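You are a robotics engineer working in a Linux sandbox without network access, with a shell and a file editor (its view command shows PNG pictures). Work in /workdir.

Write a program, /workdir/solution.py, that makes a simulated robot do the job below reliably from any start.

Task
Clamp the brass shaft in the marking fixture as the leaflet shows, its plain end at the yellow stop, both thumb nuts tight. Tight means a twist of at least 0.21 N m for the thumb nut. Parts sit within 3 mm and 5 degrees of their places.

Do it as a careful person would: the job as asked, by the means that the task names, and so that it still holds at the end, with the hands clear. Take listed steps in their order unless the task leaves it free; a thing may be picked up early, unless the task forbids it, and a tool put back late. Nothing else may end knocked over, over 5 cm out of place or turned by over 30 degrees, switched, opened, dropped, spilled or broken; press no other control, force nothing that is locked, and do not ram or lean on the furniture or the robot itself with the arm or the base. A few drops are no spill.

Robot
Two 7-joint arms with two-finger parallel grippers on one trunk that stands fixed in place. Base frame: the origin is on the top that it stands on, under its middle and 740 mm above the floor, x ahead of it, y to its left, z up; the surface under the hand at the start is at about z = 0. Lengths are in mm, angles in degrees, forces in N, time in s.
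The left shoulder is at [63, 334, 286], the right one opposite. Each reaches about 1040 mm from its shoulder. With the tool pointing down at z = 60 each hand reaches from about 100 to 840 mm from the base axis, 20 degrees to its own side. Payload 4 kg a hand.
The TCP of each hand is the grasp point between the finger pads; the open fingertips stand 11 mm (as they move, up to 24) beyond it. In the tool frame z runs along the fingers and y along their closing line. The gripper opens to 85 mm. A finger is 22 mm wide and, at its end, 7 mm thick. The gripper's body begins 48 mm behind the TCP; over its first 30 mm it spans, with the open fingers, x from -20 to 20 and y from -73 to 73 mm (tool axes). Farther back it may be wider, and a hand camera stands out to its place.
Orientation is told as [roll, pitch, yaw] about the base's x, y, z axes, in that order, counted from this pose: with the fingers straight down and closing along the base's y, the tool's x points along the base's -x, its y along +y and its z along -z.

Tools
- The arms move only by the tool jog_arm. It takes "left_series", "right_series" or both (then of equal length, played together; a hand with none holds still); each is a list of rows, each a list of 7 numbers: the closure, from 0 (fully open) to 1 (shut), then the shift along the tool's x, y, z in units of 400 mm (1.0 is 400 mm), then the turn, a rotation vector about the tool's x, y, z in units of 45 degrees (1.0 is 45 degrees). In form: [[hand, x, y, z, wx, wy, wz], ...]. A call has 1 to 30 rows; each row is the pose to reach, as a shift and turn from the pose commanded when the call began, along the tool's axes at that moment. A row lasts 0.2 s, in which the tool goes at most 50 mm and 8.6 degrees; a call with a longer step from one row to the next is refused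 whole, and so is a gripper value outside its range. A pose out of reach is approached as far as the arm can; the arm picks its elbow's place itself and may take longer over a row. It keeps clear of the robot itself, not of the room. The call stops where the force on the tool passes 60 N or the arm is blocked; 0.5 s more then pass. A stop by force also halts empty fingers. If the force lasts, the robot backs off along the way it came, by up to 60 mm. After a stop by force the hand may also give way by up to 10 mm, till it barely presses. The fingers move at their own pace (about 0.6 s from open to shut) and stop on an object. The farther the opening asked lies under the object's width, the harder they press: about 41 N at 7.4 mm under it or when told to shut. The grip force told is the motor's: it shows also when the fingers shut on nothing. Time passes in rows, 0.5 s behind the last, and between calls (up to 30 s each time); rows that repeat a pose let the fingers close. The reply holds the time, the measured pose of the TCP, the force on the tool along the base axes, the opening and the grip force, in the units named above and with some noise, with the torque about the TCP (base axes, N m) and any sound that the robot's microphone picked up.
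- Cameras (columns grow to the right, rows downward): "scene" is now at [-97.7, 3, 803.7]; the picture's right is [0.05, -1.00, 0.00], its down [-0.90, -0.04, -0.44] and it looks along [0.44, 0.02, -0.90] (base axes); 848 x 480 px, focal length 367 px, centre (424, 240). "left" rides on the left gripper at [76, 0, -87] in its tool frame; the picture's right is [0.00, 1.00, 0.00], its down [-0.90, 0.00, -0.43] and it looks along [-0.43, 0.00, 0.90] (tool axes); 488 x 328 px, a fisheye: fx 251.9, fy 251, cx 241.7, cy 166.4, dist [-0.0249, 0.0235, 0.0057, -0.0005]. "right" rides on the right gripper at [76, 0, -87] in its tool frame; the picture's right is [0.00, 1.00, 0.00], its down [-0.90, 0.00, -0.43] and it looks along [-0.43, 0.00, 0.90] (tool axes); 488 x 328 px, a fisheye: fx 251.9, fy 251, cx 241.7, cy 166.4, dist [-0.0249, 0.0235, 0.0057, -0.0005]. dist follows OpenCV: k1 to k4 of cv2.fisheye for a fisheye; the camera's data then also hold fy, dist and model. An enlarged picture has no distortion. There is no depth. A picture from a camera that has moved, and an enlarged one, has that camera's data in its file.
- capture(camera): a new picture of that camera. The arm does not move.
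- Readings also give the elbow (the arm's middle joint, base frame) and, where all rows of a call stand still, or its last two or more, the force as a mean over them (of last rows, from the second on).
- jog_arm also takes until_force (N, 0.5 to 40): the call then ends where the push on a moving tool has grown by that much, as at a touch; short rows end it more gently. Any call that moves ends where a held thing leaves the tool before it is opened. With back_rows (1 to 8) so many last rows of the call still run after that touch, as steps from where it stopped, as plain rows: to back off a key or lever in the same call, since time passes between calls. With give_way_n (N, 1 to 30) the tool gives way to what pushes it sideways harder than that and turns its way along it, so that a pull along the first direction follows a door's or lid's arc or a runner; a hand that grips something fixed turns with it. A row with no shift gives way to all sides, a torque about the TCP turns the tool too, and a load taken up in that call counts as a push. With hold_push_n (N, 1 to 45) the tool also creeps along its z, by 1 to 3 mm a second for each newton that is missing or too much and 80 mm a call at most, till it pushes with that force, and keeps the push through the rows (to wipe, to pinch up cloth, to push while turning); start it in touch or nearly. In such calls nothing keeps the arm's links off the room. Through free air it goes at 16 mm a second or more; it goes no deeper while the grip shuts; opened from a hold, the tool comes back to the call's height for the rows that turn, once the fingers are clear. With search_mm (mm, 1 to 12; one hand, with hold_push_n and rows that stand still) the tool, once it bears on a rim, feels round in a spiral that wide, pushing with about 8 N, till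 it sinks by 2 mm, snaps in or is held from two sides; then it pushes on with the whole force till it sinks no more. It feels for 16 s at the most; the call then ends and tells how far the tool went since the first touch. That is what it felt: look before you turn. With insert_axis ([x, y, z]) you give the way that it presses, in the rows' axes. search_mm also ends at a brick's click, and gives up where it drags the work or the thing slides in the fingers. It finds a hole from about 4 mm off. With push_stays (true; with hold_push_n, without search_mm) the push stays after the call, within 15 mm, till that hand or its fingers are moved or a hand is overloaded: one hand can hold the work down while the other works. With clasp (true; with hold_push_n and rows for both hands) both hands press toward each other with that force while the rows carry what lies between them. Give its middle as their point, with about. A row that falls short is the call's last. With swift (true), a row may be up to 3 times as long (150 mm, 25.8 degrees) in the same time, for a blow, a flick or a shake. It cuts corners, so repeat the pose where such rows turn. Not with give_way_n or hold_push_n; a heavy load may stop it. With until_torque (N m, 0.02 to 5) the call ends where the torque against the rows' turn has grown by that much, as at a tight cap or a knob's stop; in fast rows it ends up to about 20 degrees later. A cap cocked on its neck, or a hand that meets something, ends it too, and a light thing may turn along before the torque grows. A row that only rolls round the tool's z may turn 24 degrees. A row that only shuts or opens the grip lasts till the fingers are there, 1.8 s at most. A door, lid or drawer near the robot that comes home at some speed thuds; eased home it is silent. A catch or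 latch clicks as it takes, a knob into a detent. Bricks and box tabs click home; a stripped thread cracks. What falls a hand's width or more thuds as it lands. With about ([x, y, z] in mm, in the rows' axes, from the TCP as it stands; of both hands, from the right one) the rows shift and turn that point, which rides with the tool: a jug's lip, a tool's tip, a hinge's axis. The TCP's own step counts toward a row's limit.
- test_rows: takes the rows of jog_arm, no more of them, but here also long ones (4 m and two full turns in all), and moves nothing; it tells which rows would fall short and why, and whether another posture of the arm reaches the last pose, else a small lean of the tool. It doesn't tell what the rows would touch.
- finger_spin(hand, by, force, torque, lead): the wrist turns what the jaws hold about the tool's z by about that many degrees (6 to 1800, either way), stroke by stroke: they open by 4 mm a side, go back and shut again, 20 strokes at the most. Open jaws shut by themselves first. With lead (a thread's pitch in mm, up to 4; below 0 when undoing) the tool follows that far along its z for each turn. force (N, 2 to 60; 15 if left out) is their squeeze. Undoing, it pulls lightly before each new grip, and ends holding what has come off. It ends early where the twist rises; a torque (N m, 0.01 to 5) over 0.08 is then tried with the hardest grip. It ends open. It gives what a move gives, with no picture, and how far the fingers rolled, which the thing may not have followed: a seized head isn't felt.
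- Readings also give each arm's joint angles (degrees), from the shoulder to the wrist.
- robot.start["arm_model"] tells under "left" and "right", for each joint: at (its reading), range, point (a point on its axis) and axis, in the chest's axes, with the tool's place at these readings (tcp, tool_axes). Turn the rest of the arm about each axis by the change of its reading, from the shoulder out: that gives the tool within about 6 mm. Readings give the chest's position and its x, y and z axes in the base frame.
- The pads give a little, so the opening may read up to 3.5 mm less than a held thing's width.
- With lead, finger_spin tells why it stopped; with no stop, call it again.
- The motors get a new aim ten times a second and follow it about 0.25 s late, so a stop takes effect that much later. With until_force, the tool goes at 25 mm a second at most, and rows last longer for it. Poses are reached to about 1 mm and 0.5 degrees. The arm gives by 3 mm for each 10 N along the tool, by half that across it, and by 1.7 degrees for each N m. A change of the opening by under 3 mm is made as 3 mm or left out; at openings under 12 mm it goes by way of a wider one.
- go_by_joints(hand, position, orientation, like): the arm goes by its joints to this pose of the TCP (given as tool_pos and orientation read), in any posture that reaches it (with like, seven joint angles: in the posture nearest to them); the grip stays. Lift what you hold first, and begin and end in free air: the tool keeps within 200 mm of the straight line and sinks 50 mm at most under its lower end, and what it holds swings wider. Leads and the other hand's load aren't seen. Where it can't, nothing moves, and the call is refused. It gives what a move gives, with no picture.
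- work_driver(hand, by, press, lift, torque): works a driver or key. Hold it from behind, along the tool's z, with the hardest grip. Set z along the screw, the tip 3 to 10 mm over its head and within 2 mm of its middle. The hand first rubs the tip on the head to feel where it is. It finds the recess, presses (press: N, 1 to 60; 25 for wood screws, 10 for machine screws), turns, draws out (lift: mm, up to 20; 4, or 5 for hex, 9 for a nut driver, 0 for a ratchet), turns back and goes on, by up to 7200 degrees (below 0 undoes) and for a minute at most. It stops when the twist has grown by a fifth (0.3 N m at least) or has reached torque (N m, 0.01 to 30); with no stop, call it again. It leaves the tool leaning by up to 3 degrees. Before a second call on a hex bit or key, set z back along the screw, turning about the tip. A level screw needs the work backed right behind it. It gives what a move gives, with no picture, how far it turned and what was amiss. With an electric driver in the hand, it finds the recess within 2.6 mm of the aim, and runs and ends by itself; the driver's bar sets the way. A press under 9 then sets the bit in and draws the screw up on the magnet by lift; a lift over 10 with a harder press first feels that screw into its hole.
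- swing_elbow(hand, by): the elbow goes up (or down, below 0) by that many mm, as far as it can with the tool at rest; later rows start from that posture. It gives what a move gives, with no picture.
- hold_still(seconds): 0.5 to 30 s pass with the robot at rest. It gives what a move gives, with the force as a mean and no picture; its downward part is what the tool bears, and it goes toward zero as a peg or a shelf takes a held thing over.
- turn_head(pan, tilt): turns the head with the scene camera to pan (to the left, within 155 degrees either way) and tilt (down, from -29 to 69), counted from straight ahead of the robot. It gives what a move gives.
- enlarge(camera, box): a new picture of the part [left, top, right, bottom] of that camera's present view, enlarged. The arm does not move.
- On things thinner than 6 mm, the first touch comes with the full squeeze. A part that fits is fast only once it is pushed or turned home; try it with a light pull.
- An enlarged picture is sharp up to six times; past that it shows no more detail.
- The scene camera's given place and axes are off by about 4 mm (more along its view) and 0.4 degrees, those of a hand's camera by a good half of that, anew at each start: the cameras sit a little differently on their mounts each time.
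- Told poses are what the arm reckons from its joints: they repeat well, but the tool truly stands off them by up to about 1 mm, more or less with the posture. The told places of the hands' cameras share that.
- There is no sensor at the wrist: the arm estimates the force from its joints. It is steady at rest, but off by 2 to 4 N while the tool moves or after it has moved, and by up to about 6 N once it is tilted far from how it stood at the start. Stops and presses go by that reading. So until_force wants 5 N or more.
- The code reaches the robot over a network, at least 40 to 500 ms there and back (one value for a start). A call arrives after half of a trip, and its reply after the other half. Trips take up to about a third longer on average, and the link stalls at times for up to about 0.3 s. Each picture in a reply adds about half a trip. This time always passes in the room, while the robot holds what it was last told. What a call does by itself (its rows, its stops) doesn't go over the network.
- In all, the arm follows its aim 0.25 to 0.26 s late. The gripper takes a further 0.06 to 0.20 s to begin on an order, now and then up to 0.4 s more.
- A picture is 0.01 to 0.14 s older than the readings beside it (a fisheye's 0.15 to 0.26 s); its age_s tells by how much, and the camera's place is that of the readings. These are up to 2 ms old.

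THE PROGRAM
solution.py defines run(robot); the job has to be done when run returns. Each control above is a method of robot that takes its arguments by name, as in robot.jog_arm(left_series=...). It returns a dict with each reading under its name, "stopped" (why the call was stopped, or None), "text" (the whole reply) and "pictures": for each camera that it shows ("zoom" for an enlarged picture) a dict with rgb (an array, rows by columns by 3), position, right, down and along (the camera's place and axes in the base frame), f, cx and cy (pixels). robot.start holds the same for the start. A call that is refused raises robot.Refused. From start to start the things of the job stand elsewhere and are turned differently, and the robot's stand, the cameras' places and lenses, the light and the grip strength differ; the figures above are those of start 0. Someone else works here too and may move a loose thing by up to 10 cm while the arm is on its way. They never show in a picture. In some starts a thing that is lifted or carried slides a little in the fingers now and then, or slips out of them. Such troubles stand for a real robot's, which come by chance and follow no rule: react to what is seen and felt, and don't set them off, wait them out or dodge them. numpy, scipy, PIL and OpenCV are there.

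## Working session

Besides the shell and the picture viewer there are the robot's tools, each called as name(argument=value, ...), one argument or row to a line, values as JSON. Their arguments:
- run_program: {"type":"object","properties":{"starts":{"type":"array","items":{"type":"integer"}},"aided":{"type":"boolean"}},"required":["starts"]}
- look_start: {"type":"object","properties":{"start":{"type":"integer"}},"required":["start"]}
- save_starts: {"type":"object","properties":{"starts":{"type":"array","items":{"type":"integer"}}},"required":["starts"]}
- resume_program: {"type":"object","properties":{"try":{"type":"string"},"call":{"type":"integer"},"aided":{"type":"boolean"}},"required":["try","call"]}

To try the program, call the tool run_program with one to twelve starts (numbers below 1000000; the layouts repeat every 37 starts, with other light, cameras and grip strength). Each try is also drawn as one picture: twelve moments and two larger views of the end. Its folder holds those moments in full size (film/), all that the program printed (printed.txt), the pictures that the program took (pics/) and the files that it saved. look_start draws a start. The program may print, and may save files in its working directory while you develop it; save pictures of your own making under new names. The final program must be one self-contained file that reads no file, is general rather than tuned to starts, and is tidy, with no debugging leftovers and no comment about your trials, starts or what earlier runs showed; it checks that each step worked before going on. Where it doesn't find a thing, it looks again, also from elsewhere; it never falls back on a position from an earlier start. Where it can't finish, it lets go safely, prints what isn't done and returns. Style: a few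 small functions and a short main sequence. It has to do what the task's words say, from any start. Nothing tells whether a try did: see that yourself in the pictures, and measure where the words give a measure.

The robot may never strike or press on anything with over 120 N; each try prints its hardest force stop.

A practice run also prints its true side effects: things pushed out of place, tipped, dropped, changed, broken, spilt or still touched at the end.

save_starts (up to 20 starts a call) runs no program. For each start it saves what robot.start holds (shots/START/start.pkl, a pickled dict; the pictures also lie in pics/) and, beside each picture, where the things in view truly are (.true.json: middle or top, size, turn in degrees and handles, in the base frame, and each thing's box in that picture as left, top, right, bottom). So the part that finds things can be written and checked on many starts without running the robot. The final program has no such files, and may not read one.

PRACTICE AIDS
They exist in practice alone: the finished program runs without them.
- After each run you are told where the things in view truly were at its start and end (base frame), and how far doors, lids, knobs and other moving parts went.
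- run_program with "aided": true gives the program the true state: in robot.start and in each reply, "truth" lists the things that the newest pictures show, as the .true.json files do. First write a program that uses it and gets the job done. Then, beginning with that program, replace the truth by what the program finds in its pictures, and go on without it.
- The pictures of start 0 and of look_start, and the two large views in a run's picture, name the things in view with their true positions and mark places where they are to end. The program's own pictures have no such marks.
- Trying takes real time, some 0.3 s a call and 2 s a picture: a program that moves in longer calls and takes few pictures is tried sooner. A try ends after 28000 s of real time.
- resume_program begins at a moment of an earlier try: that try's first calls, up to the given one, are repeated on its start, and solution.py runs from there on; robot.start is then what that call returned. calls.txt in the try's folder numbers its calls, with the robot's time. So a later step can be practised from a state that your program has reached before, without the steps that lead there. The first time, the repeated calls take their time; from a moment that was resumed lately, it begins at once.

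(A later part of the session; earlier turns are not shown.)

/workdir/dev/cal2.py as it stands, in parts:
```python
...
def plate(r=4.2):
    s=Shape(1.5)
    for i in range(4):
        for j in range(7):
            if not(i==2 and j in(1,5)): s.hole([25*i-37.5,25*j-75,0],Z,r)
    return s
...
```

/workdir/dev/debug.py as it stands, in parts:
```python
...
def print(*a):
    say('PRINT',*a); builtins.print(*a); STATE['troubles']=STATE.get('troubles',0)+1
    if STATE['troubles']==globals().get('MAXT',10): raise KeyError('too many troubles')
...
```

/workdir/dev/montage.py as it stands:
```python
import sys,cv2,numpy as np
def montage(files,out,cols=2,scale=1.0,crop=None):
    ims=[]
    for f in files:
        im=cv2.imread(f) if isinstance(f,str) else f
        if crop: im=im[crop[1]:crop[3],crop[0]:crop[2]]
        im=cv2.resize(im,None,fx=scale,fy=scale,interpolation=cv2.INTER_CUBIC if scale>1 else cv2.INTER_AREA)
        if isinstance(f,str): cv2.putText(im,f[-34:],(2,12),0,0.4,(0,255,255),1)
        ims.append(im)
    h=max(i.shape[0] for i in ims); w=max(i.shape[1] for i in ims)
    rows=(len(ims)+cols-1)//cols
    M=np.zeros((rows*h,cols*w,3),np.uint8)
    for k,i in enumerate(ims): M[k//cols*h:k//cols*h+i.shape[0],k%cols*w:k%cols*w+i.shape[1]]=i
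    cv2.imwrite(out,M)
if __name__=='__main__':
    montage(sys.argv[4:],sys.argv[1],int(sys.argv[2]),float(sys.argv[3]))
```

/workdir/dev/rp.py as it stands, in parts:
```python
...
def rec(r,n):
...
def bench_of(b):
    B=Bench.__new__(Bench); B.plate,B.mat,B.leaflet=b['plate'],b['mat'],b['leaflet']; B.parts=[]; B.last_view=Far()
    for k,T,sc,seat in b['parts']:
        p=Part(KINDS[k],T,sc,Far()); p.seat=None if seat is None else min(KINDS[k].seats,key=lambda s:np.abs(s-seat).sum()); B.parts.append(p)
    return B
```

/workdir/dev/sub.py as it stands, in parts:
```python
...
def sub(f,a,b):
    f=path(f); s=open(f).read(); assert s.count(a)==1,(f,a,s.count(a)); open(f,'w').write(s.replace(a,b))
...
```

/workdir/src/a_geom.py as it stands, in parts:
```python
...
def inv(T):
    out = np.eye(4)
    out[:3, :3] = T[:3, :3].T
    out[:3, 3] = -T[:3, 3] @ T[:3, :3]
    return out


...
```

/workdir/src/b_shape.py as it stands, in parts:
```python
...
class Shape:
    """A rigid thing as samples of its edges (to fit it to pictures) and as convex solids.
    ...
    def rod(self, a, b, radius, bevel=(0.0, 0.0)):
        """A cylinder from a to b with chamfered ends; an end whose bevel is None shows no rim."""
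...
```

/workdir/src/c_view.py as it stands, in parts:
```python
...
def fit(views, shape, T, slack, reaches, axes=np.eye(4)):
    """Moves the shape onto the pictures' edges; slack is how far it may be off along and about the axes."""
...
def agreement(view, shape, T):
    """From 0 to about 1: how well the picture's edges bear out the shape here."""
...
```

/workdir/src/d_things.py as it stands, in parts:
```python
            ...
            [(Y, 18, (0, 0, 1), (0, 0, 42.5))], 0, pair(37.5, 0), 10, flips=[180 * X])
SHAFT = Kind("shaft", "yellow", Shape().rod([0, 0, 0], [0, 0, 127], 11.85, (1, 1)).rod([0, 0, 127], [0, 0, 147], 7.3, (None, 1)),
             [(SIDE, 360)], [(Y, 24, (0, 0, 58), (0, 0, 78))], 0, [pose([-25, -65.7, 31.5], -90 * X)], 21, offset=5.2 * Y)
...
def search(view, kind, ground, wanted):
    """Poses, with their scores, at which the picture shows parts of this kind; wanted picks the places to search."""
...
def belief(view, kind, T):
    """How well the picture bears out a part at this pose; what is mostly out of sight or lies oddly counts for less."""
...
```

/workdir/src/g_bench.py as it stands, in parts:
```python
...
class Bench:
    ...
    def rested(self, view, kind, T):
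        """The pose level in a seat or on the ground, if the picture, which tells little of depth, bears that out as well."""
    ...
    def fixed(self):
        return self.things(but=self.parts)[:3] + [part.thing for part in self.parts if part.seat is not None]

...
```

```bash
cd /workdir; cat src/j_work.py src/z_main.py dev/debug.py dev/sub.py dev/t2.py dev/rp.py dev/r1.py; cat dev/build.sh dev/res dev/lf dev/par.sh dev/py
```

```text
# ---------------------------------------------------------------- taking and putting

TWISTS = 0.25, 0.3      # N m, both with a margin over the 0.21 asked for; the lesser is for a weak grip that slips on a nut that is down


class Fitter(Scout):
    """Takes the parts and puts them in their places."""

    def approach(self, kind, seat):
        """Plans and looks by turns, from ever closer, until the hand is just over the part; gives the move."""
        eyes, last = [], None
        for i in range(16):
            if kind in self.bench.lacking() and not (i and any(part.kind is kind for part in self.bench.loose())):
                self.survey(kind)
            if self.bench.filled(seat):
                return None
            move = self.planner.next_move(kind, seat)
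            arm, part, tool = move.arm, move.part, move.start @ move.grasp
            if last and last[0] is not arm:         # or else the arms might take turns for ever
                self.planner.shunned.append((*last, 0.5))
            last = arm, tool
            over = dist(arm.T[:2, 3], tool[:2, 3]) < 25 and part.eye in eyes[-2:]      # a stud may hide it in the last look
            if eyes and not over and stride(arm.T, raised(tool, HIGH)) < 0.3:
                part.score -= 0.1
                break
            arm.set_opening(self.planner.opening(move, move.start))
            if over and stride(arm.T, raised(tool, LOW)) < 0.3 + turns(arm.T, tool) / 7.5 < 1.6:
                return move
            with contextlib.suppress(Blocked):
                self.travel(arm, raised(tool, LOW if over else HIGH), tool)
                eyes.append(self.inspect(arm, part.middle, *((part.kind.shape.size + 20, [part.kind]) if over else (120, KINDS))))
        raise Trouble(f"the {kind.name} could not be made out")

    def take(self, move):
        arm, tool, name = move.arm, move.start @ move.grasp, move.part.kind.name
        thin = move.part.middle[2] - self.bench.ground(move.part.middle) < 6 and move.part.kind is WASHER
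        arm.settle(raised(tool, LOW))
        arm.lower(tool[2, 3] + 6, 5)
        if arm.T[2, 3] < tool[2, 3] + 8:
            arm.lower(tool[2, 3] - 5 * thin)      # for a washer that lies flat, the tips must feel for the ground
        if arm.T[2, 3] > tool[2, 3] + 3:
            raise Trouble(f"the fingers met something on their way to the {name}")
        if move.part.kind is NUT and dist(move.start[:2, 3], move.goal[:2, 3]) < 3 and move.seat is not None:       # on its stud already
            return self.tighten(move)
        arm.set_opening(move.width - 8)
        if not self.grips(move):
            arm.set_opening(self.planner.opening(move, move.start))
            raise Trouble(f"the fingers did not close squarely on the {name}")
        self.held = move._replace(grasp=move.grasp @ pose(apply(inv(tool), arm.T[:3, 3]) * [1, 0, 1]))      # the fingers centre it
        self.origin = arm.T
        arm.lift(LOW)
        self.check_hold()

    @staticmethod
    def grips(move):
        return -4.5 < move.arm.width - move.width < 2

    def check_hold(self):
        """Measures how the part sits in the fingers, and the plate if it is below; then plans the rest of the move again."""
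        move = self.held
        arm, part, kind = move.arm, move.part, move.part.kind
        part.T = arm.T @ inv(move.grasp)
        view = self.look(arm, part.middle - 12 * Z, kind.shape.size + 35)
        view.things = view.robot + self.bench.fixed()
        kept, turned = (best_fit(view, kind.shape, part.T, [(0, -3, 3), (0, -1.5, 1.5), sinks, [0], tips, [0]], [2, 1, 3, 0.4, slack, 0.6],
                                 (2.5, 2, 1, 0.5), arm.T) for sinks, tips, slack in (((0, -3, 3), [0], 0.15), ((0, 5), (0, -9, 9), 5)))
        part.T = turned if agreement(view, kind.shape, turned) > agreement(view, kind.shape, kept) + 0.08 else kept
        if agreement(view, kind.shape, part.T) < 0.35 or not self.grips(move):
            raise Trouble(f"the {kind.name} is not in the fingers as it was taken")
        if dist(part.middle[:2], self.bench.plate[:2, 3]) < 100:
            self.bench.follow_plate(view)
        self.held = move = move._replace(grasp=inv(part.T) @ arm.T)
        if move.seat is not None:
            self.held = self.planner.to_seat(part, move.seat, held=move) or self.planner.aside(part, move)
        if not self.held:
            self.held = move
            raise Trouble(f"the {kind.name} has shifted too far in the fingers")

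    def put(self):
        """Brings the held part over its seat, looking as it nears, and lets it in; one that has no seat is set down."""
        for _ in range(7):
            move = self.held
            if move.seat is None:
                return self.set_down()
            arm, over = move.arm, raised(move.goal @ move.grasp, move.part.kind.entry + 4)
            if stride(arm.T, over) > 0.09 and (dist(arm.T[:3, 3], over[:3, 3]) > 3 or turns(arm.T, over) > 3):
                self.travel(arm, raised(over, 30 * (dist(arm.T[:2, 3], over[:2, 3]) > 10)))
            else:
                arm.settle(over)
                if self.insert(move):
                    return self.tighten(move) if move.part.kind is NUT else self.release(move)
                arm.go(line(arm.T, over, 10))
            self.check_hold()
        raise Trouble(f"the {move.part.kind.name} did not go down to its place")

    def insert(self, move):
        """Lowers the part into its seat; gives whether it got there."""
        arm, kind, height = move.arm, move.part.kind, (move.goal @ move.grasp)[2, 3]
        if kind is NUT:
            if arm.lower(height + 5) > 7:
                arm.feel()
            return arm.T[2, 3] - height < kind.entry - 2
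        if kind is SHAFT and arm.lower(height + 7) < 2:
            way = self.bench.plate[:3, :3] @ kind.offset
            if arm.touch(-2.2 * way, 1) < 1:
                return False
            arm.go([pose(0.8 * unit(way)) @ arm.T])
        if arm.lower(height - 2) > 6 and kind is not SHAFT:
            arm.feel()
        return arm.T[2, 3] - height < 4

    def tighten(self, move):
        """Runs the nut down its stud until it is tight; one that binds on the way is backed off and started again."""
        arm, height = move.arm, (move.goal @ move.grasp)[2, 3]
        left = arm.T[2, 3] - height
        for _ in range(12):
            stopped, rolled = arm.spin(min(900, max(300, round(left / PITCH * 360))), np.interp(left, (-3, -1), TWISTS).item())
            left = min(left - rolled / 360 * PITCH, arm.T[2, 3] - height)
            if "torque" in stopped and left < 3.5:
                move.part.seat = move.seat
                break
            if "torque" in stopped:
                arm.spin(-720, 1.0)
                left = arm.T[2, 3] - height
            elif "nothing" in stopped or left < -7:
                break
            elif arm.T[2, 3] > height + max(0, left) + 1:       # the fingers creep upward as they slip
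                arm.lower(height + max(0, left))
        self.release(move)

    def set_down(self):
        move = self.held
        tool = move.goal @ move.grasp
        self.travel(move.arm, raised(tool, 30))
        self.check_hold()
        move = self.held
        tool = move.goal @ move.grasp
        self.travel(move.arm, raised(tool, 15))
        move.arm.lower(tool[2, 3] - 3)
        self.release(move)

    def release(self, move):
        """Lets go and looks at the part."""
        arm, part = move.arm, move.part
        arm.set_opening(self.planner.opening(move, move.goal))
        self.held, part.T = None, move.goal if move.seat is None else self.bench.plate @ move.seat
        arm.lift(70)
        part.score = 0
        self.inspect(arm, part.middle, part.kind.shape.size + 35, [part.kind])

    def recover(self, afresh):
        """After a failed step: lifts the hands clear, sets down what is held and forgets where it is, or where any loose part is."""
        move = self.held
        for arm in self.arms:
            arm.rest()
            self.planner.shunned.append((arm, arm.T, 0.5))
            arm.rise(150)
        if move and move.arm.width > move.arm.opening + 2:
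            aside = self.planner.aside(move.part, move)
            for tool in (aside.goal @ aside.grasp, self.origin) if aside else (self.origin,):
                with contextlib.suppress(Trouble, self.robot.Refused):
                    self.travel(move.arm, raised(tool, LOW))
                    break
            move.arm.lower(10, 4)
            move.arm.set_opening(min(85, move.width + 16))
            move.arm.rise(move.arm.T[2, 3] + HIGH)
        forgotten = self.bench.loose() if afresh else [move.part] if move else []
        self.held, self.bench.parts = None, [part for part in self.bench.parts if part not in forgotten]


# ---------------------------------------------------------------- the job

def fill(fitter, kind, seat):
    """Fills one seat, with a somewhat different plan after each failure."""
    for attempt in range(14):
        try:
            move = fitter.approach(kind, seat)
            if move:
                fitter.take(move)
            if fitter.held:
                fitter.put()
        except (Trouble, fitter.robot.Refused) as trouble:
            print(f"Trying again: {trouble}.")
            fitter.recover(afresh=attempt % 2 == 1)
        if fitter.bench.filled(seat):
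            fitter.planner.shunned.clear()
            return
    raise Trouble(f"the {kind.name} could not be put in its place")


def run(robot):
    fitter, to_do = Fitter(robot), [(kind, seat) for kind in KINDS for seat in kind.seats]
    try:
        fitter.get_ready()
        while to_do:
            fill(fitter, *to_do[0])
            to_do.pop(0)
        print("The shaft is clamped and both thumb nuts are tight.")
    except (Trouble, robot.Refused) as trouble:
        print(f"Stopped, as {trouble}. Not fitted: {', '.join(kind.name for kind, _ in to_do)}.")
    for arm in fitter.arms if fitter.planner else ():
        with contextlib.suppress(Trouble, robot.Refused):
            fitter.park(arm)
# ---- development wrapper (not part of the final program)
import pickle, time, traceback, builtins, os
np.set_printoptions(suppress=True, linewidth=200, precision=1)
LOG=open('log.txt','a'); STATE={'n':0,'t0':time.time(),'clock':0,'calls':0}; VIEWS=[]
def say(*a):
    LOG.write(f"[{STATE['clock']:.0f}s c{STATE['calls']}] "+' '.join(str(x) for x in a)+'\n'); LOG.flush()
def p6(T): return '('+' '.join(f'{v:.1f}' for v in T[:3,3])+' | '+' '.join(f'{v:.1f}' for v in turn_of(T))+')'
def pp(p): return f"{p.kind.name.split()[-1]}({' '.join(f'{v:.1f}' for v in p.middle)} T{angle(p.T[:3,2],Z):.0f} s{p.score:.2f})"
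def draw(view,items,name):
    im=np.ascontiguousarray((view.rgb[:,:,::-1]*255).astype(np.uint8)); keep=view.things
    for sh,T in items:
        view.things=view.robot+[t for t in keep if t[0] is not sh]
        _,u,_,w=view.expect(sh,T)
        for p,ww in list(zip(u,w))[::2]: cv2.circle(im,tuple(np.round(p*8).astype(int)),6,(255,0,255) if ww==w.max() else (255,255,0),-1,cv2.LINE_AA,3)
    view.things=keep; STATE['n']+=1; name=f"v{STATE['n']:03d}_{name}"; cv2.putText(im,name,(3,14),0,.5,(0,255,255),1); cv2.imwrite(name+'.jpg',im,[1,90]); return name
def wrap(cls,name,before=None,after=None):
    f=getattr(cls,name)
    def g(self,*a,**k):
        b=before(self,*a,**k) if before else None
        r=f(self,*a,**k)
        if after: after(self,r,b,*a,**k)
        return r
    setattr(cls,name,g)
def dump_view(v): return dict(rgb=(v.rgb*255+.5).astype(np.uint8),f=v.f,centre=v.centre,told=v.T,T=v.T)
def dump_bench(B): return dict(plate=B.plate,mat=B.mat,leaflet=B.leaflet,parts=[(KINDS.index(p.kind),p.T,p.score,p.seat) for p in B.parts])
def record(name,view,**k):
    J=STATE['job']; pickle.dump(dict(view=dump_view(view),arms=[(a.q,a.T,a.width) for a in J.arms],truth=STATE.get('truth'),**k),open(name+'.pkl','wb'))
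def after_spot(B,r,b,view,kinds,*near):
    n=draw(view,[p.thing for p in B.parts],'spot'); record(n,view,before=b,after=dump_bench(B),kinds=[KINDS.index(k) for k in kinds],near=near)
    say(n,' '.join(pp(p) for p in B.parts if p.eye==view.eye),'lack',[k.name for k in B.lacking()])
wrap(Bench,'spot',lambda B,*a:dump_bench(B),after_spot)
def after_look(J,v,b,*a): STATE['view']=v
wrap(Scout,'look',None,after_look)
wrap(Scout,'overview',lambda J:STATE.update(job=J))
wrap(Scout,'gauge',None,lambda J,r,b,arm:say('cal',arm.side,'mount',p6(arm.mount)))
wrap(Scout,'measure_plate',None,lambda J,r,b:say('plate',p6(J.bench.plate)))
def tr(p):
    T=[t for t in STATE.get('truth') or [] if p.kind.name.split()[-1] in t['name']]
    t=min(T,key=lambda t:dist(t['centre'],p.middle)) if T else None
    return f"TRUE{np.array(t['centre'])-p.middle}T{t['tilt']}" if t else ''
def pm(m): return f"{pp(m.part)} {'seat' if m.seat is not None else 'ASIDE'} {m.arm.side} w{m.width} c{m.cost:.1f} L{angle((m.start@m.grasp)[:3,2],-Z):.0f}/{angle((m.goal@m.grasp)[:3,2],-Z):.0f}"
wrap(Planner,'next_move',None,lambda P,m,b,*a:say('plan',pm(m),tr(m.part)))
_ch=Fitter.check_hold
def check_hold(J,*a):
    m=J.held; P0=J.bench.plate; before=dump_bench(J.bench)
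    try: return _ch(J,*a)
    finally:
        v=STATE['view']; n=draw(v,[m.part.thing,(PLATE,J.bench.plate)],'hold'); record(n,v,before=before,grasp=m.grasp,kind=KINDS.index(m.part.kind),side=m.arm.side,T=m.part.T,width=m.width)
        mid=pose(apply(inv(m.grasp),m.part.kind.shape.middle)); v.things=v.robot+J.bench.fixed()
        say(n,'slip',p6(inv(mid)@inv(m.arm.T)@m.part.T@m.grasp@mid),f'a{agreement(v,m.part.kind.shape,m.part.T):.2f} w{m.arm.width}','plate',p6(inv(P0)@J.bench.plate),pm(J.held) if J.held else None,tr(m.part))
Fitter.check_hold=check_hold
wrap(Arm,'touch',lambda A,*a:(0,A.T[:3,3],A.force),lambda A,r,b,s,*a,**k:say('touch',f'left {r:.1f}','moved',A.T[:3,3]-b[1],'dF',A.force-b[2]) if r>1 or a[0]<3 else 0)
wrap(Arm,'feel',lambda A:A.T[:3,3],lambda A,r,b:say('FEEL moved',A.T[:3,3]-b))
wrap(Arm,'settle',lambda A,g:STATE['calls'],lambda A,r,b,g:say('settle',STATE['calls']-b,(A.T-g)[:3,3],f'{turns(A.T,g):.1f}'))
wrap(Arm,'set_opening',lambda A,o:(A.opening,A.T[:3,3],A.force),lambda A,r,b,o:say('  grip',b[0],'->',o,'w',A.width,'moved',A.T[:3,3]-b[1],'dF',A.force-b[2]) if o<b[0] and b[0]<70 and A.width>o+2 else 0)
wrap(Fitter,'take',None,lambda J,r,b,m:say('took w',m.arm.width))
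wrap(Fitter,'release',None,lambda J,r,b,m:say('confirm',pp(m.part),'SEATED' if m.part.seat is not None else 'loose',p6(inv(m.goal)@m.part.T) if m.part.seat is None else '',tr(m.part)))
_go=Arm.go
def go(A,path):
    T0,q0=A.T,A.q
    try: _go(A,path)
    except Trouble: say('NOGO from',p6(T0),q0,'to',p6(path[-1]),len(path),'at',p6(A.T),A.q); raise
Arm.go=go
wrap(Scout,'survey',None,lambda J,r,b,*a:say('surveyed; leaflet',p6(J.bench.leaflet),[t['centre'] for t in STATE.get('truth') or [] if 'leaf' in t['name']]))
_sp=Arm.spin
def spin(A,by,torque):
    r=_sp(A,by,torque); m=STATE.get('tight'); say('  spin',by,torque,'left %.1f'%(A.T[2,3]-(m.goal@m.grasp)[2,3])); return r
Arm.spin=spin
wrap(Fitter,'tighten',lambda J,m:STATE.update(tight=m))
_tv=Scout.travel
def travel(J,arm,goal,*a):
    try: return _tv(J,arm,goal,*a)
    except Blocked as e: say('BLOCKED',e,p6(arm.T),p6(goal)); raise
Scout.travel=travel
class Spy:
    def __init__(s,robot):
        s.robot=robot; s.start=robot.start; s.Refused=robot.Refused; STATE['truth']=robot.start.get('truth')
        pickle.dump({k:v for k,v in robot.start.items() if k!='pictures'},open('start.pkl','wb'))
    def __getattr__(s,name):
        def call(**k):
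            STATE['calls']+=1; r=getattr(s.robot,name)(**k); STATE['clock']=r.get('clock',STATE['clock'])
            if r.get('truth'): STATE['truth']=r['truth']
            extra=[l for l in r['text'].splitlines() if not re.match(r'(clock|left_|right_|chest|head pan)',l)]
            extra=[l for l in extra if not re.search('joints allow|stops so far|^stopped',l)]
            if name=='test_rows':
                if 'fall short' in r['text']: say('TEST',r['text'][:230])
                return r
            if name in('finger_spin','go_by_joints') or 'search_mm' in k or r.get('stopped') and 'as much as was asked' not in r['stopped'] or 'sound' in r['text']: say(name,'stopped:',r.get('stopped'),'|',' '.join(extra)[:600],r.get('left_tool_pos'),r.get('right_tool_pos'))
            return r
        return call
import re
_run=run
def print(*a):
    say('PRINT',*a); builtins.print(*a); STATE['troubles']=STATE.get('troubles',0)+1
    if STATE['troubles']==globals().get('MAXT',10): raise KeyError('too many troubles')
class Far:
    T=pose([0,0,2000]); eye=(0,0,2000)
    def grain(s,p): return 1.0
_fill=fill
def fill(J,kind,seat,*a):
    if J.bench.filled(seat): return
    start={k:v for k,v in J.robot.start.items()}
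    pickle.dump(dict(start=start,bench=dump_bench(J.bench),arms=[(a.mount,a.opening) for a in J.arms]),open(f"state_c{STATE['calls']}.pkl",'wb'))
    say('FILL',kind.name); _fill(J,kind,seat,*a)
def resumed(J,robot):
    S=pickle.load(open(RESUME,'rb')); now=robot.start; robot.start=S['start']; J.robot=robot; J.held=None; J.arms=Arm(robot,'left'),Arm(robot,'right'); STATE['job']=J
    for a,(m,o) in zip(J.arms,S['arms']): a.mount,a.opening=m,o; a.note(now)
    B=J.bench=Bench.__new__(Bench); b=S['bench']; B.plate,B.mat,B.leaflet,B.parts=b['plate'],b['mat'],b['leaflet'],[]
    for k,T,sc,seat in b['parts']:
        p=Part(KINDS[k],T,sc,Far()); p.seat=None if seat is None else min(KINDS[k].seats,key=lambda s:np.abs(s-seat).sum()); B.parts.append(p)
    B.last_view=Far(); J.planner=Planner(B,J.arms); STATE['calls']=int(RESUME.split('_c')[-1][:-4]); pickle.dump({k:v for k,v in robot.start.items() if k!='pictures'},open('start.pkl','wb'))
    J.get_ready=lambda:0
RESUME=globals().get('RESUME')
if RESUME: Fitter.__init__=resumed
def run(robot):
    try: _run(Spy(robot))
    except Exception: say(traceback.format_exc()); builtins.print('CRASH',traceback.format_exc()[-300:])
import glob
def path(f):
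    if f.startswith('/'): return f
    return '/workdir/'+f if '/' in f else glob.glob(f'/workdir/src/{f}_*.py')[0]
def sub(f,a,b):
    f=path(f); s=open(f).read(); assert s.count(a)==1,(f,a,s.count(a)); open(f,'w').write(s.replace(a,b))
def between(f,a,b,new):
    """replace from the start of a up to (not including) b"""
    f=path(f); s=open(f).read(); assert s.count(a)==1,(f,a,s.count(a)); i=s.index(a); j=s.index(b,i+len(a)) if b else len(s); open(f,'w').write(s[:i]+new+s[j:])
from rp import *
R='037_start13'
def variant(tilts):
    return Kind("shaft","yellow",SHAFT.shape,[(SIDE,360)]+[((90+a,0,0),360) for a in tilts],SHAFT.faces,0,SHAFT.seats,21)
for n in (40,43,44,51,70,71,75):
    D,arms,v=rec(R,n); B=bench_of(D['before']); v.things=v.robot+B.fixed(); out=[]
    for tilts in ((),(10,-10),(18,-18),(30,-30)):
        SHAFT.poses=variant(tilts).poses; t=time.time()
        f=search(v,SHAFT,B.ground,lambda p:dist(p[:,:2],[196,-224])<120); s,T=max(f,key=lambda f:f[0]) if f else (0,np.eye(4))
        out.append(f"{s:.2f} T{angle(T[:3,2],Z):.0f} {apply(T,SHAFT.shape.middle).round()} {time.time()-t:.1f}s")
    print(n,' | '.join(out))
"""replay helpers for recorded views"""
from lib import *
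from montage import montage
def p6(T): return '('+' '.join(f'{v:.1f}' for v in T[:3,3])+' | '+' '.join(f'{v:.1f}' for v in turn_of(T))+')'
def pp(p): return f"{p.kind.name.split()[-1]}({' '.join(f'{v:.1f}' for v in p.middle)} T{angle(p.T[:3,2],Z):.0f} s{p.score:.2f})"
def rundir(r): return glob.glob(f'/workdir/runs/*{r}')[0] if isinstance(r,str) else glob.glob(f'/workdir/runs/{r:03d}_*')[0]
def rec(r,n):
    d=rundir(r); D=pickle.load(open(glob.glob(f'{d}/v{n:03d}_*.pkl')[0],'rb'))
    class R: start=pickle.load(open(d+'/start.pkl','rb'))
    arms=Arm(R,'left'),Arm(R,'right')
    for a,(q,T,w) in zip(arms,D['arms']): a.q,a.T,a.width,a.opening=q,T,w,round(w)
    V=D['view']; t=V['told']
    v=View(dict(rgb=V['rgb'],f=V['f'],cx=V['centre'][0]+.5,cy=V['centre'][1]+.5,position=t[:3,3],down=t[:3,1],along=t[:3,2]),[(TRUNK,np.eye(4))]+[t for a in arms for t in a.in_the_way()]); v.T=V['T']
    for a in arms: a.can_follow=lambda path:True
    return D,arms,v
class Far:
    T=pose([0,0,2000]); eye=(0,0,2000)
    def grain(s,p): return 1.0
def bench_of(b):
    B=Bench.__new__(Bench); B.plate,B.mat,B.leaflet=b['plate'],b['mat'],b['leaflet']; B.parts=[]; B.last_view=Far()
    for k,T,sc,seat in b['parts']:
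        p=Part(KINDS[k],T,sc,Far()); p.seat=None if seat is None else min(KINDS[k].seats,key=lambda s:np.abs(s-seat).sum()); B.parts.append(p)
    return B
from rp import *
np.set_printoptions(precision=1)
def why(P,arm,goal,held=None):
    room,(pieces,pads)=P.room([held.part] if held else ()),hand(arm.opening,arm.opening)
    if held:
        load = apply(inv(held.grasp), held.part.kind.shape.pieces)
        pieces, pads = np.vstack([pieces, load]), np.r_[pads, np.zeros(len(load))]
    ends = (arm.T, arm.q), (goal, arm.posture(goal)[0])
    a, b = (arm.polar(*end) for end in ends); print(a.round(),b.round(),arm.q,arm.posture(goal))
    def margin(*tools): return min(10, *(dist(T[:2, 3], end[:2, 3]) / 6 - 1 for T in tools for end in (arm.T, goal)))
    upright = [arm.polar(frame(T[:3, 3], T[:3, 1], -Z), q) for T, q in ends]
    for (n,vias), height in itertools.product(enumerate([[], upright] + [[[r, c[1], 0, 0, 0, c[5]] for c in (a, b)] for r in (340, 270)]),(0, 210, 330)):
        stops = [a, *(np.r_[c[:2], max(c[2], height, min(a[2], b[2])), c[3:]] for c in (a, *vias, b)), b]
        legs=[arm.arc(*two) for two in itertools.pairwise(stops)]
        path,across=sum(legs,[]),slice(len(legs[0])-1,1-len(legs[-1]) or None)
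        g=[room.gaps(np.hstack([apply(A, pieces), apply(B, pieces)]) - 6 * Z, pads + margin(A, B))[0] for A, B in itertools.pairwise(path[across])]
        post=arm.track(arm.q,path); other=[o for o in P.arms if o is not arm][0]
        k=next((k for k in range(1,len(path)+1) if not arm.track(arm.q,path[:k])),None) if not post else None
        print(n,height,'gap',round(min(g),1),np.argmin(g),len(g),path[across][np.argmin(g)][:3,3].round(),'track',bool(post),(k,len(path),(arm.track(arm.q,path[:k-1]) or [0])[-1]) if k else '',post and [(i,round(gap_between(arm.limbs(q),other.parked)),round(room.gaps(arm.limbs(q)[7:15,None,:3],arm.limbs(q)[7:15,3]+2.5)[0])) for i,q in enumerate(post[across]) if not P.forearm_clear(arm,q,room,2)][:4])
def state(r,n):
    D,arms,v=rec(r,n); B=bench_of(D.get('after') or D['before']); return D,B,arms,Planner(B,arms)
#!/bin/bash
cd /workdir; cat src/[a-y]_*.py $1 > solution.py; python3 -m py_compile solution.py && wc -l solution.py
#!/bin/bash
# res rundir call [extra.py] : build for a resumed run
echo "RESUME='/workdir/runs/$1/state_c$2.pkl'" > /tmp/resume.py; /workdir/dev/build.sh "src/z_main.py /tmp/resume.py dev/debug.py $3"
#!/bin/bash
# lf run firstcall lastcall [width] [grep -v pattern]
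sed -E 's/plate \(0.0 0.0 0.0 \| 0.0 0.0 0.0\) //; s/ lack \[\]//; s/^\[([0-9]+)s c([0-9]+)\]/c\2/; s/-0\.0/0/g; s/ 0\.0/ 0/g; s/  +/ /g; s/\(1 is at the shoulder\)//; s/; the commanded pose is now the measured one//; s/hand would fall short//' /workdir/runs/$1/log.txt | awk -v a=$2 -v b=$3 '{n=substr($1,2)+0} /^c[0-9]/ && n>=a && n<=b' | grep -v -E " settle | grip |took w|go_by_joints stopped: None|_spot *$|${5:-XXXX}" | cut -c1-${4:-200}
#!/bin/bash
# par.sh script args... : splits the args over two processes
cd /workdir/dev; s=$1; shift; a=(); b=(); i=0
for x in "$@"; do if ((i++ % 2)); then b+=($x); else a+=($x); fi; done
./py $s "${a[@]}" > /tmp/o1 2>&1 & ./py $s "${b[@]}" > /tmp/o2 2>&1; wait; cat /tmp/o1 /tmp/o2
#!/bin/bash
# runs a script (or stdin) with dev on the path
export OMP_NUM_THREADS=1 OPENBLAS_NUM_THREADS=1
PYTHONPATH=$PYTHONPATH:/workdir/dev exec python3 "$@"
```

```bash
cd /workdir; cp -r src old/src_c11; dev/py - <<'E'
from sub import *
sub('d','Shape().rod([0, 0, 0], [0, 0, 127], 11.85, (1, 1)).rod([0, 0, 127], [0, 0, 147], 7.3, (None, 1))','Shape().rod([0, 0, 0], [0, 0, 128], 12, (1, 1)).rod([0, 0, 128], [0, 0, 148], 7.3, (None, 1))')
E
cat dev/lib.py; grep -h "confirm shaft" runs/03[4-7]_*/log.txt | cut -c1-150; grep -B1 "confirm shaft" runs/037_start11/log.txt | cut -c1-200; cat dev/plan1.py
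```

```text
import glob,json,pickle,sys,time
exec(''.join(open(f).read() for f in sorted(glob.glob('/workdir/src/[a-y]_*.py'))))
np.set_printoptions(suppress=True,linewidth=200)
def draw(view,items,scale=1):
    im=cv2.resize((view.rgb[:,:,::-1]*255).astype(np.uint8),None,fx=scale,fy=scale,interpolation=cv2.INTER_CUBIC)
    for sh,T in items:
        _,u,_,w=view.expect(sh,T)
        for p,ww in zip(u,w): cv2.circle(im,tuple(np.round(((p+.5)*scale-.5)*8).astype(int)),6,(255,0,255) if ww==w.max() else (255,255,0),-1,cv2.LINE_AA,3)
    return im
def load(f):
    d=json.load(open(f+'.json')); d['rgb']=cv2.imread(f+'.png')[:,:,::-1]; return d
[466s c279] confirm shaft(228.5 -48.2 50.5 T90 s0.70) loose (0.1 0.0 -5.1 | 0.1 -0.1 90.0) TRUE[ 1.5  0.2 -1.5]T2
[577s c368] confirm shaft(182.8 3.2 50.4 T90 s0.67) SEATED  TRUE[-2.8 -0.2 -1.4]T9
[837s c459] confirm shaft(281.3 -198.9 50.4 T90 s0.68) SEATED  TRUE[-1.3  0.9 -1.4]T7
[594s c491] confirm shaft(232.4 52.9 50.6 T90 s0.64) loose (-0.0 0.1 -4.4 | -0.2 0.2 90.1) TRUE[-2.4  0.1 -1.6]T7
[544s c272] confirm shaft(280.9 -194.7 50.2 T90 s0.71) loose (-0.0 0.1 -4.6 | 0.1 -0.1 90.1) TRUE[-0.9 -3.3 -1.2]T0
[545s c287] confirm shaft(278.8 -197.7 48.2 T90 s0.64) loose (-1.5 0.6 -4.5 | 0.0 -0.0 90.2) TRUE[ 1.2 -0.3  0.8]T1
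[660s c348] confirm shaft(229.8 4.4 50.8 T90 s0.65) loose (0.4 -0.3 -5.3 | -0.1 0.1 90.1) TRUE[ 0.2 -1.4 -1.8]T22
[591s c368] confirm shaft(281.2 102.0 50.9 T90 s0.70) SEATED  TRUE[-1.2  0.  -1.9]T5
[467s c258] confirm shaft(227.2 -48.2 51.1 T90 s0.66) loose (-0.1 -0.1 -5.7 | -0.1 -0.1 -89.9) TRUE[ 2.8  0.2 -2.1]T0
[436s c282] confirm shaft(231.7 54.1 50.9 T90 s0.68) loose (-0.3 -0.3 -5.4 | 0.0 0.0 -90.0) TRUE[-1.7 -1.1 -1.9]T0
[568s c328] confirm shaft(232.0 -46.6 50.2 T90 s0.63) SEATED  TRUE[-2.  -1.4 -1.2]T154
[379s c246] confirm shaft(280.1 100.1 50.5 T90 s0.74) loose (0.1 -0.4 -5.5 | -0.0 -0.0 -90.0) TRUE[-0.1  2.9 -1.5]T2
[591s c368] v055_spot shaft(281.2 102.0 50.9 T90 s0.70) lack []
[591s c368] confirm shaft(281.2 102.0 50.9 T90 s0.70) SEATED  TRUE[-1.2  0.  -1.9]T5
from rp import *
RUNS={int(d.split('start')[1]):d for d in glob.glob('/workdir/runs/01[012]_*')}
def bench(s):
    B=Bench.__new__(Bench); B.plate,B.mat,B.leaflet,ps=pickle.load(open(f'/workdir/dev/benches/bench{s}.pkl','rb')); B.parts=[Part(KINDS[k],T,sc,Far()) for k,T,sc in ps]
    B.mat=np.where((B.mat>600)&[True,False],B.plate[0,3]+420,B.mat)
    for p in B.parts:      # level and ground them
        p.T=p.kind.levelled(p.T,400); c=apply(p.T,p.kind.shape.pieces); g=(c[...,2]-B.ground(c)).min()
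        if -7<g<5: p.T=raised(p.T,-g)
    return B
def arms_for(s):
    class R: start=pickle.load(open(RUNS[s]+'/log.pkl','rb'))['start']
    arms=Arm(R,'left'),Arm(R,'right')
    for a in arms: a.T=a.parking; a.q=a.posture(a.T)[0]
    return arms
def sim(s):
    B=bench(s); P=Planner(B,arms_for(s)); out=[]
    for kind in KINDS:
        for seat in kind.seats:
            for n in range(5):
                t0=time.time()
                try: m=P.next_move(kind,seat)
                except Trouble as e: out.append(f'!!{kind.name}'+''.join(pp(p) for p in B.loose() if p.kind is kind)); break
                lean=[angle((T@m.grasp)[:3,2],-Z) for T in (m.start,m.goal)]
                if m.seat is None or m.cost>5 or max(lean)>20: out.append(f"{m.part.kind.name.split()[-1]}{'' if m.seat is not None else f'>T{angle(m.start[:3,2],Z):.0f}-{angle(m.goal[:3,2],Z):.0f}'}:{m.arm.side[0]}{m.width} c{m.cost:.1f} L{lean[0]:.0f}/{lean[1]:.0f}")
                m.part.T,m.part.seat=(m.goal if m.seat is None else B.plate@m.seat),m.seat
                if m.seat is not None: break
            else: out.append('!!LOOP')
    return out
if __name__=='__main__':
    for s in map(int,sys.argv[1:]): print(s,' | '.join(sim(s)),flush=True)
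```

```bash
cd /workdir; dev/py - <<'E'
from rp import *
import re
np.set_printoptions(precision=1)
for d in sorted(glob.glob('/workdir/runs/03[4-7]_*')):
    L=open(d+'/log.txt').read().splitlines()
    for i,l in enumerate(L):
        if 'confirm shaft' in l:
            n=int(re.search(r'v(\d+)_spot',L[i-1]).group(1)); D,arms,v=rec(d.split('/')[-1],n); B=bench_of(D['after']); v.things=v.robot+[t for t in B.fixed() if t[0] is not SHAFT.shape]
            T=fit([v],SHAFT.shape,B.plate@SHAFT.seats[0],[5,5,5,4,4,10],(5,4,3,2,1,1,.5)); R=B.rested(v,SHAFT,T)
            print(d[-12:],(inv(B.plate)@T)[:3,3],(inv(B.plate)@R)[:3,3],round(belief(v,SHAFT,T),2),round(agreement(v,SHAFT.shape,T),2))
E
```

```text
/034_start10 [-24.8 -66.4  31.3] [-24.8 -66.2  31.5] 0.7 0.74
/034_start16 [-25.2 -66.3  29.4] [-25.1 -67.2  31.4] 0.68 0.71
/034_start23 [-25.1 -66.6  31.5] [-25.1 -66.4  31.5] 0.69 0.7
/034_start30 [-25.2 -65.7  30.5] [-25.2 -65.7  30.1] 0.66 0.66
s/034_start6 [-25.2 -66.7  31.1] [-25.2 -66.4  31.5] 0.71 0.76
s/034_start8 [-25.1 -66.7  30.5] [-25.1 -66.7  30.5] 0.64 0.65Traceback (most recent call last):
  File "<stdin>", line 5, in <module>
FileNotFoundError: [Errno 2] No such file or directory: '/workdir/runs/035_start0/log.txt'
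```

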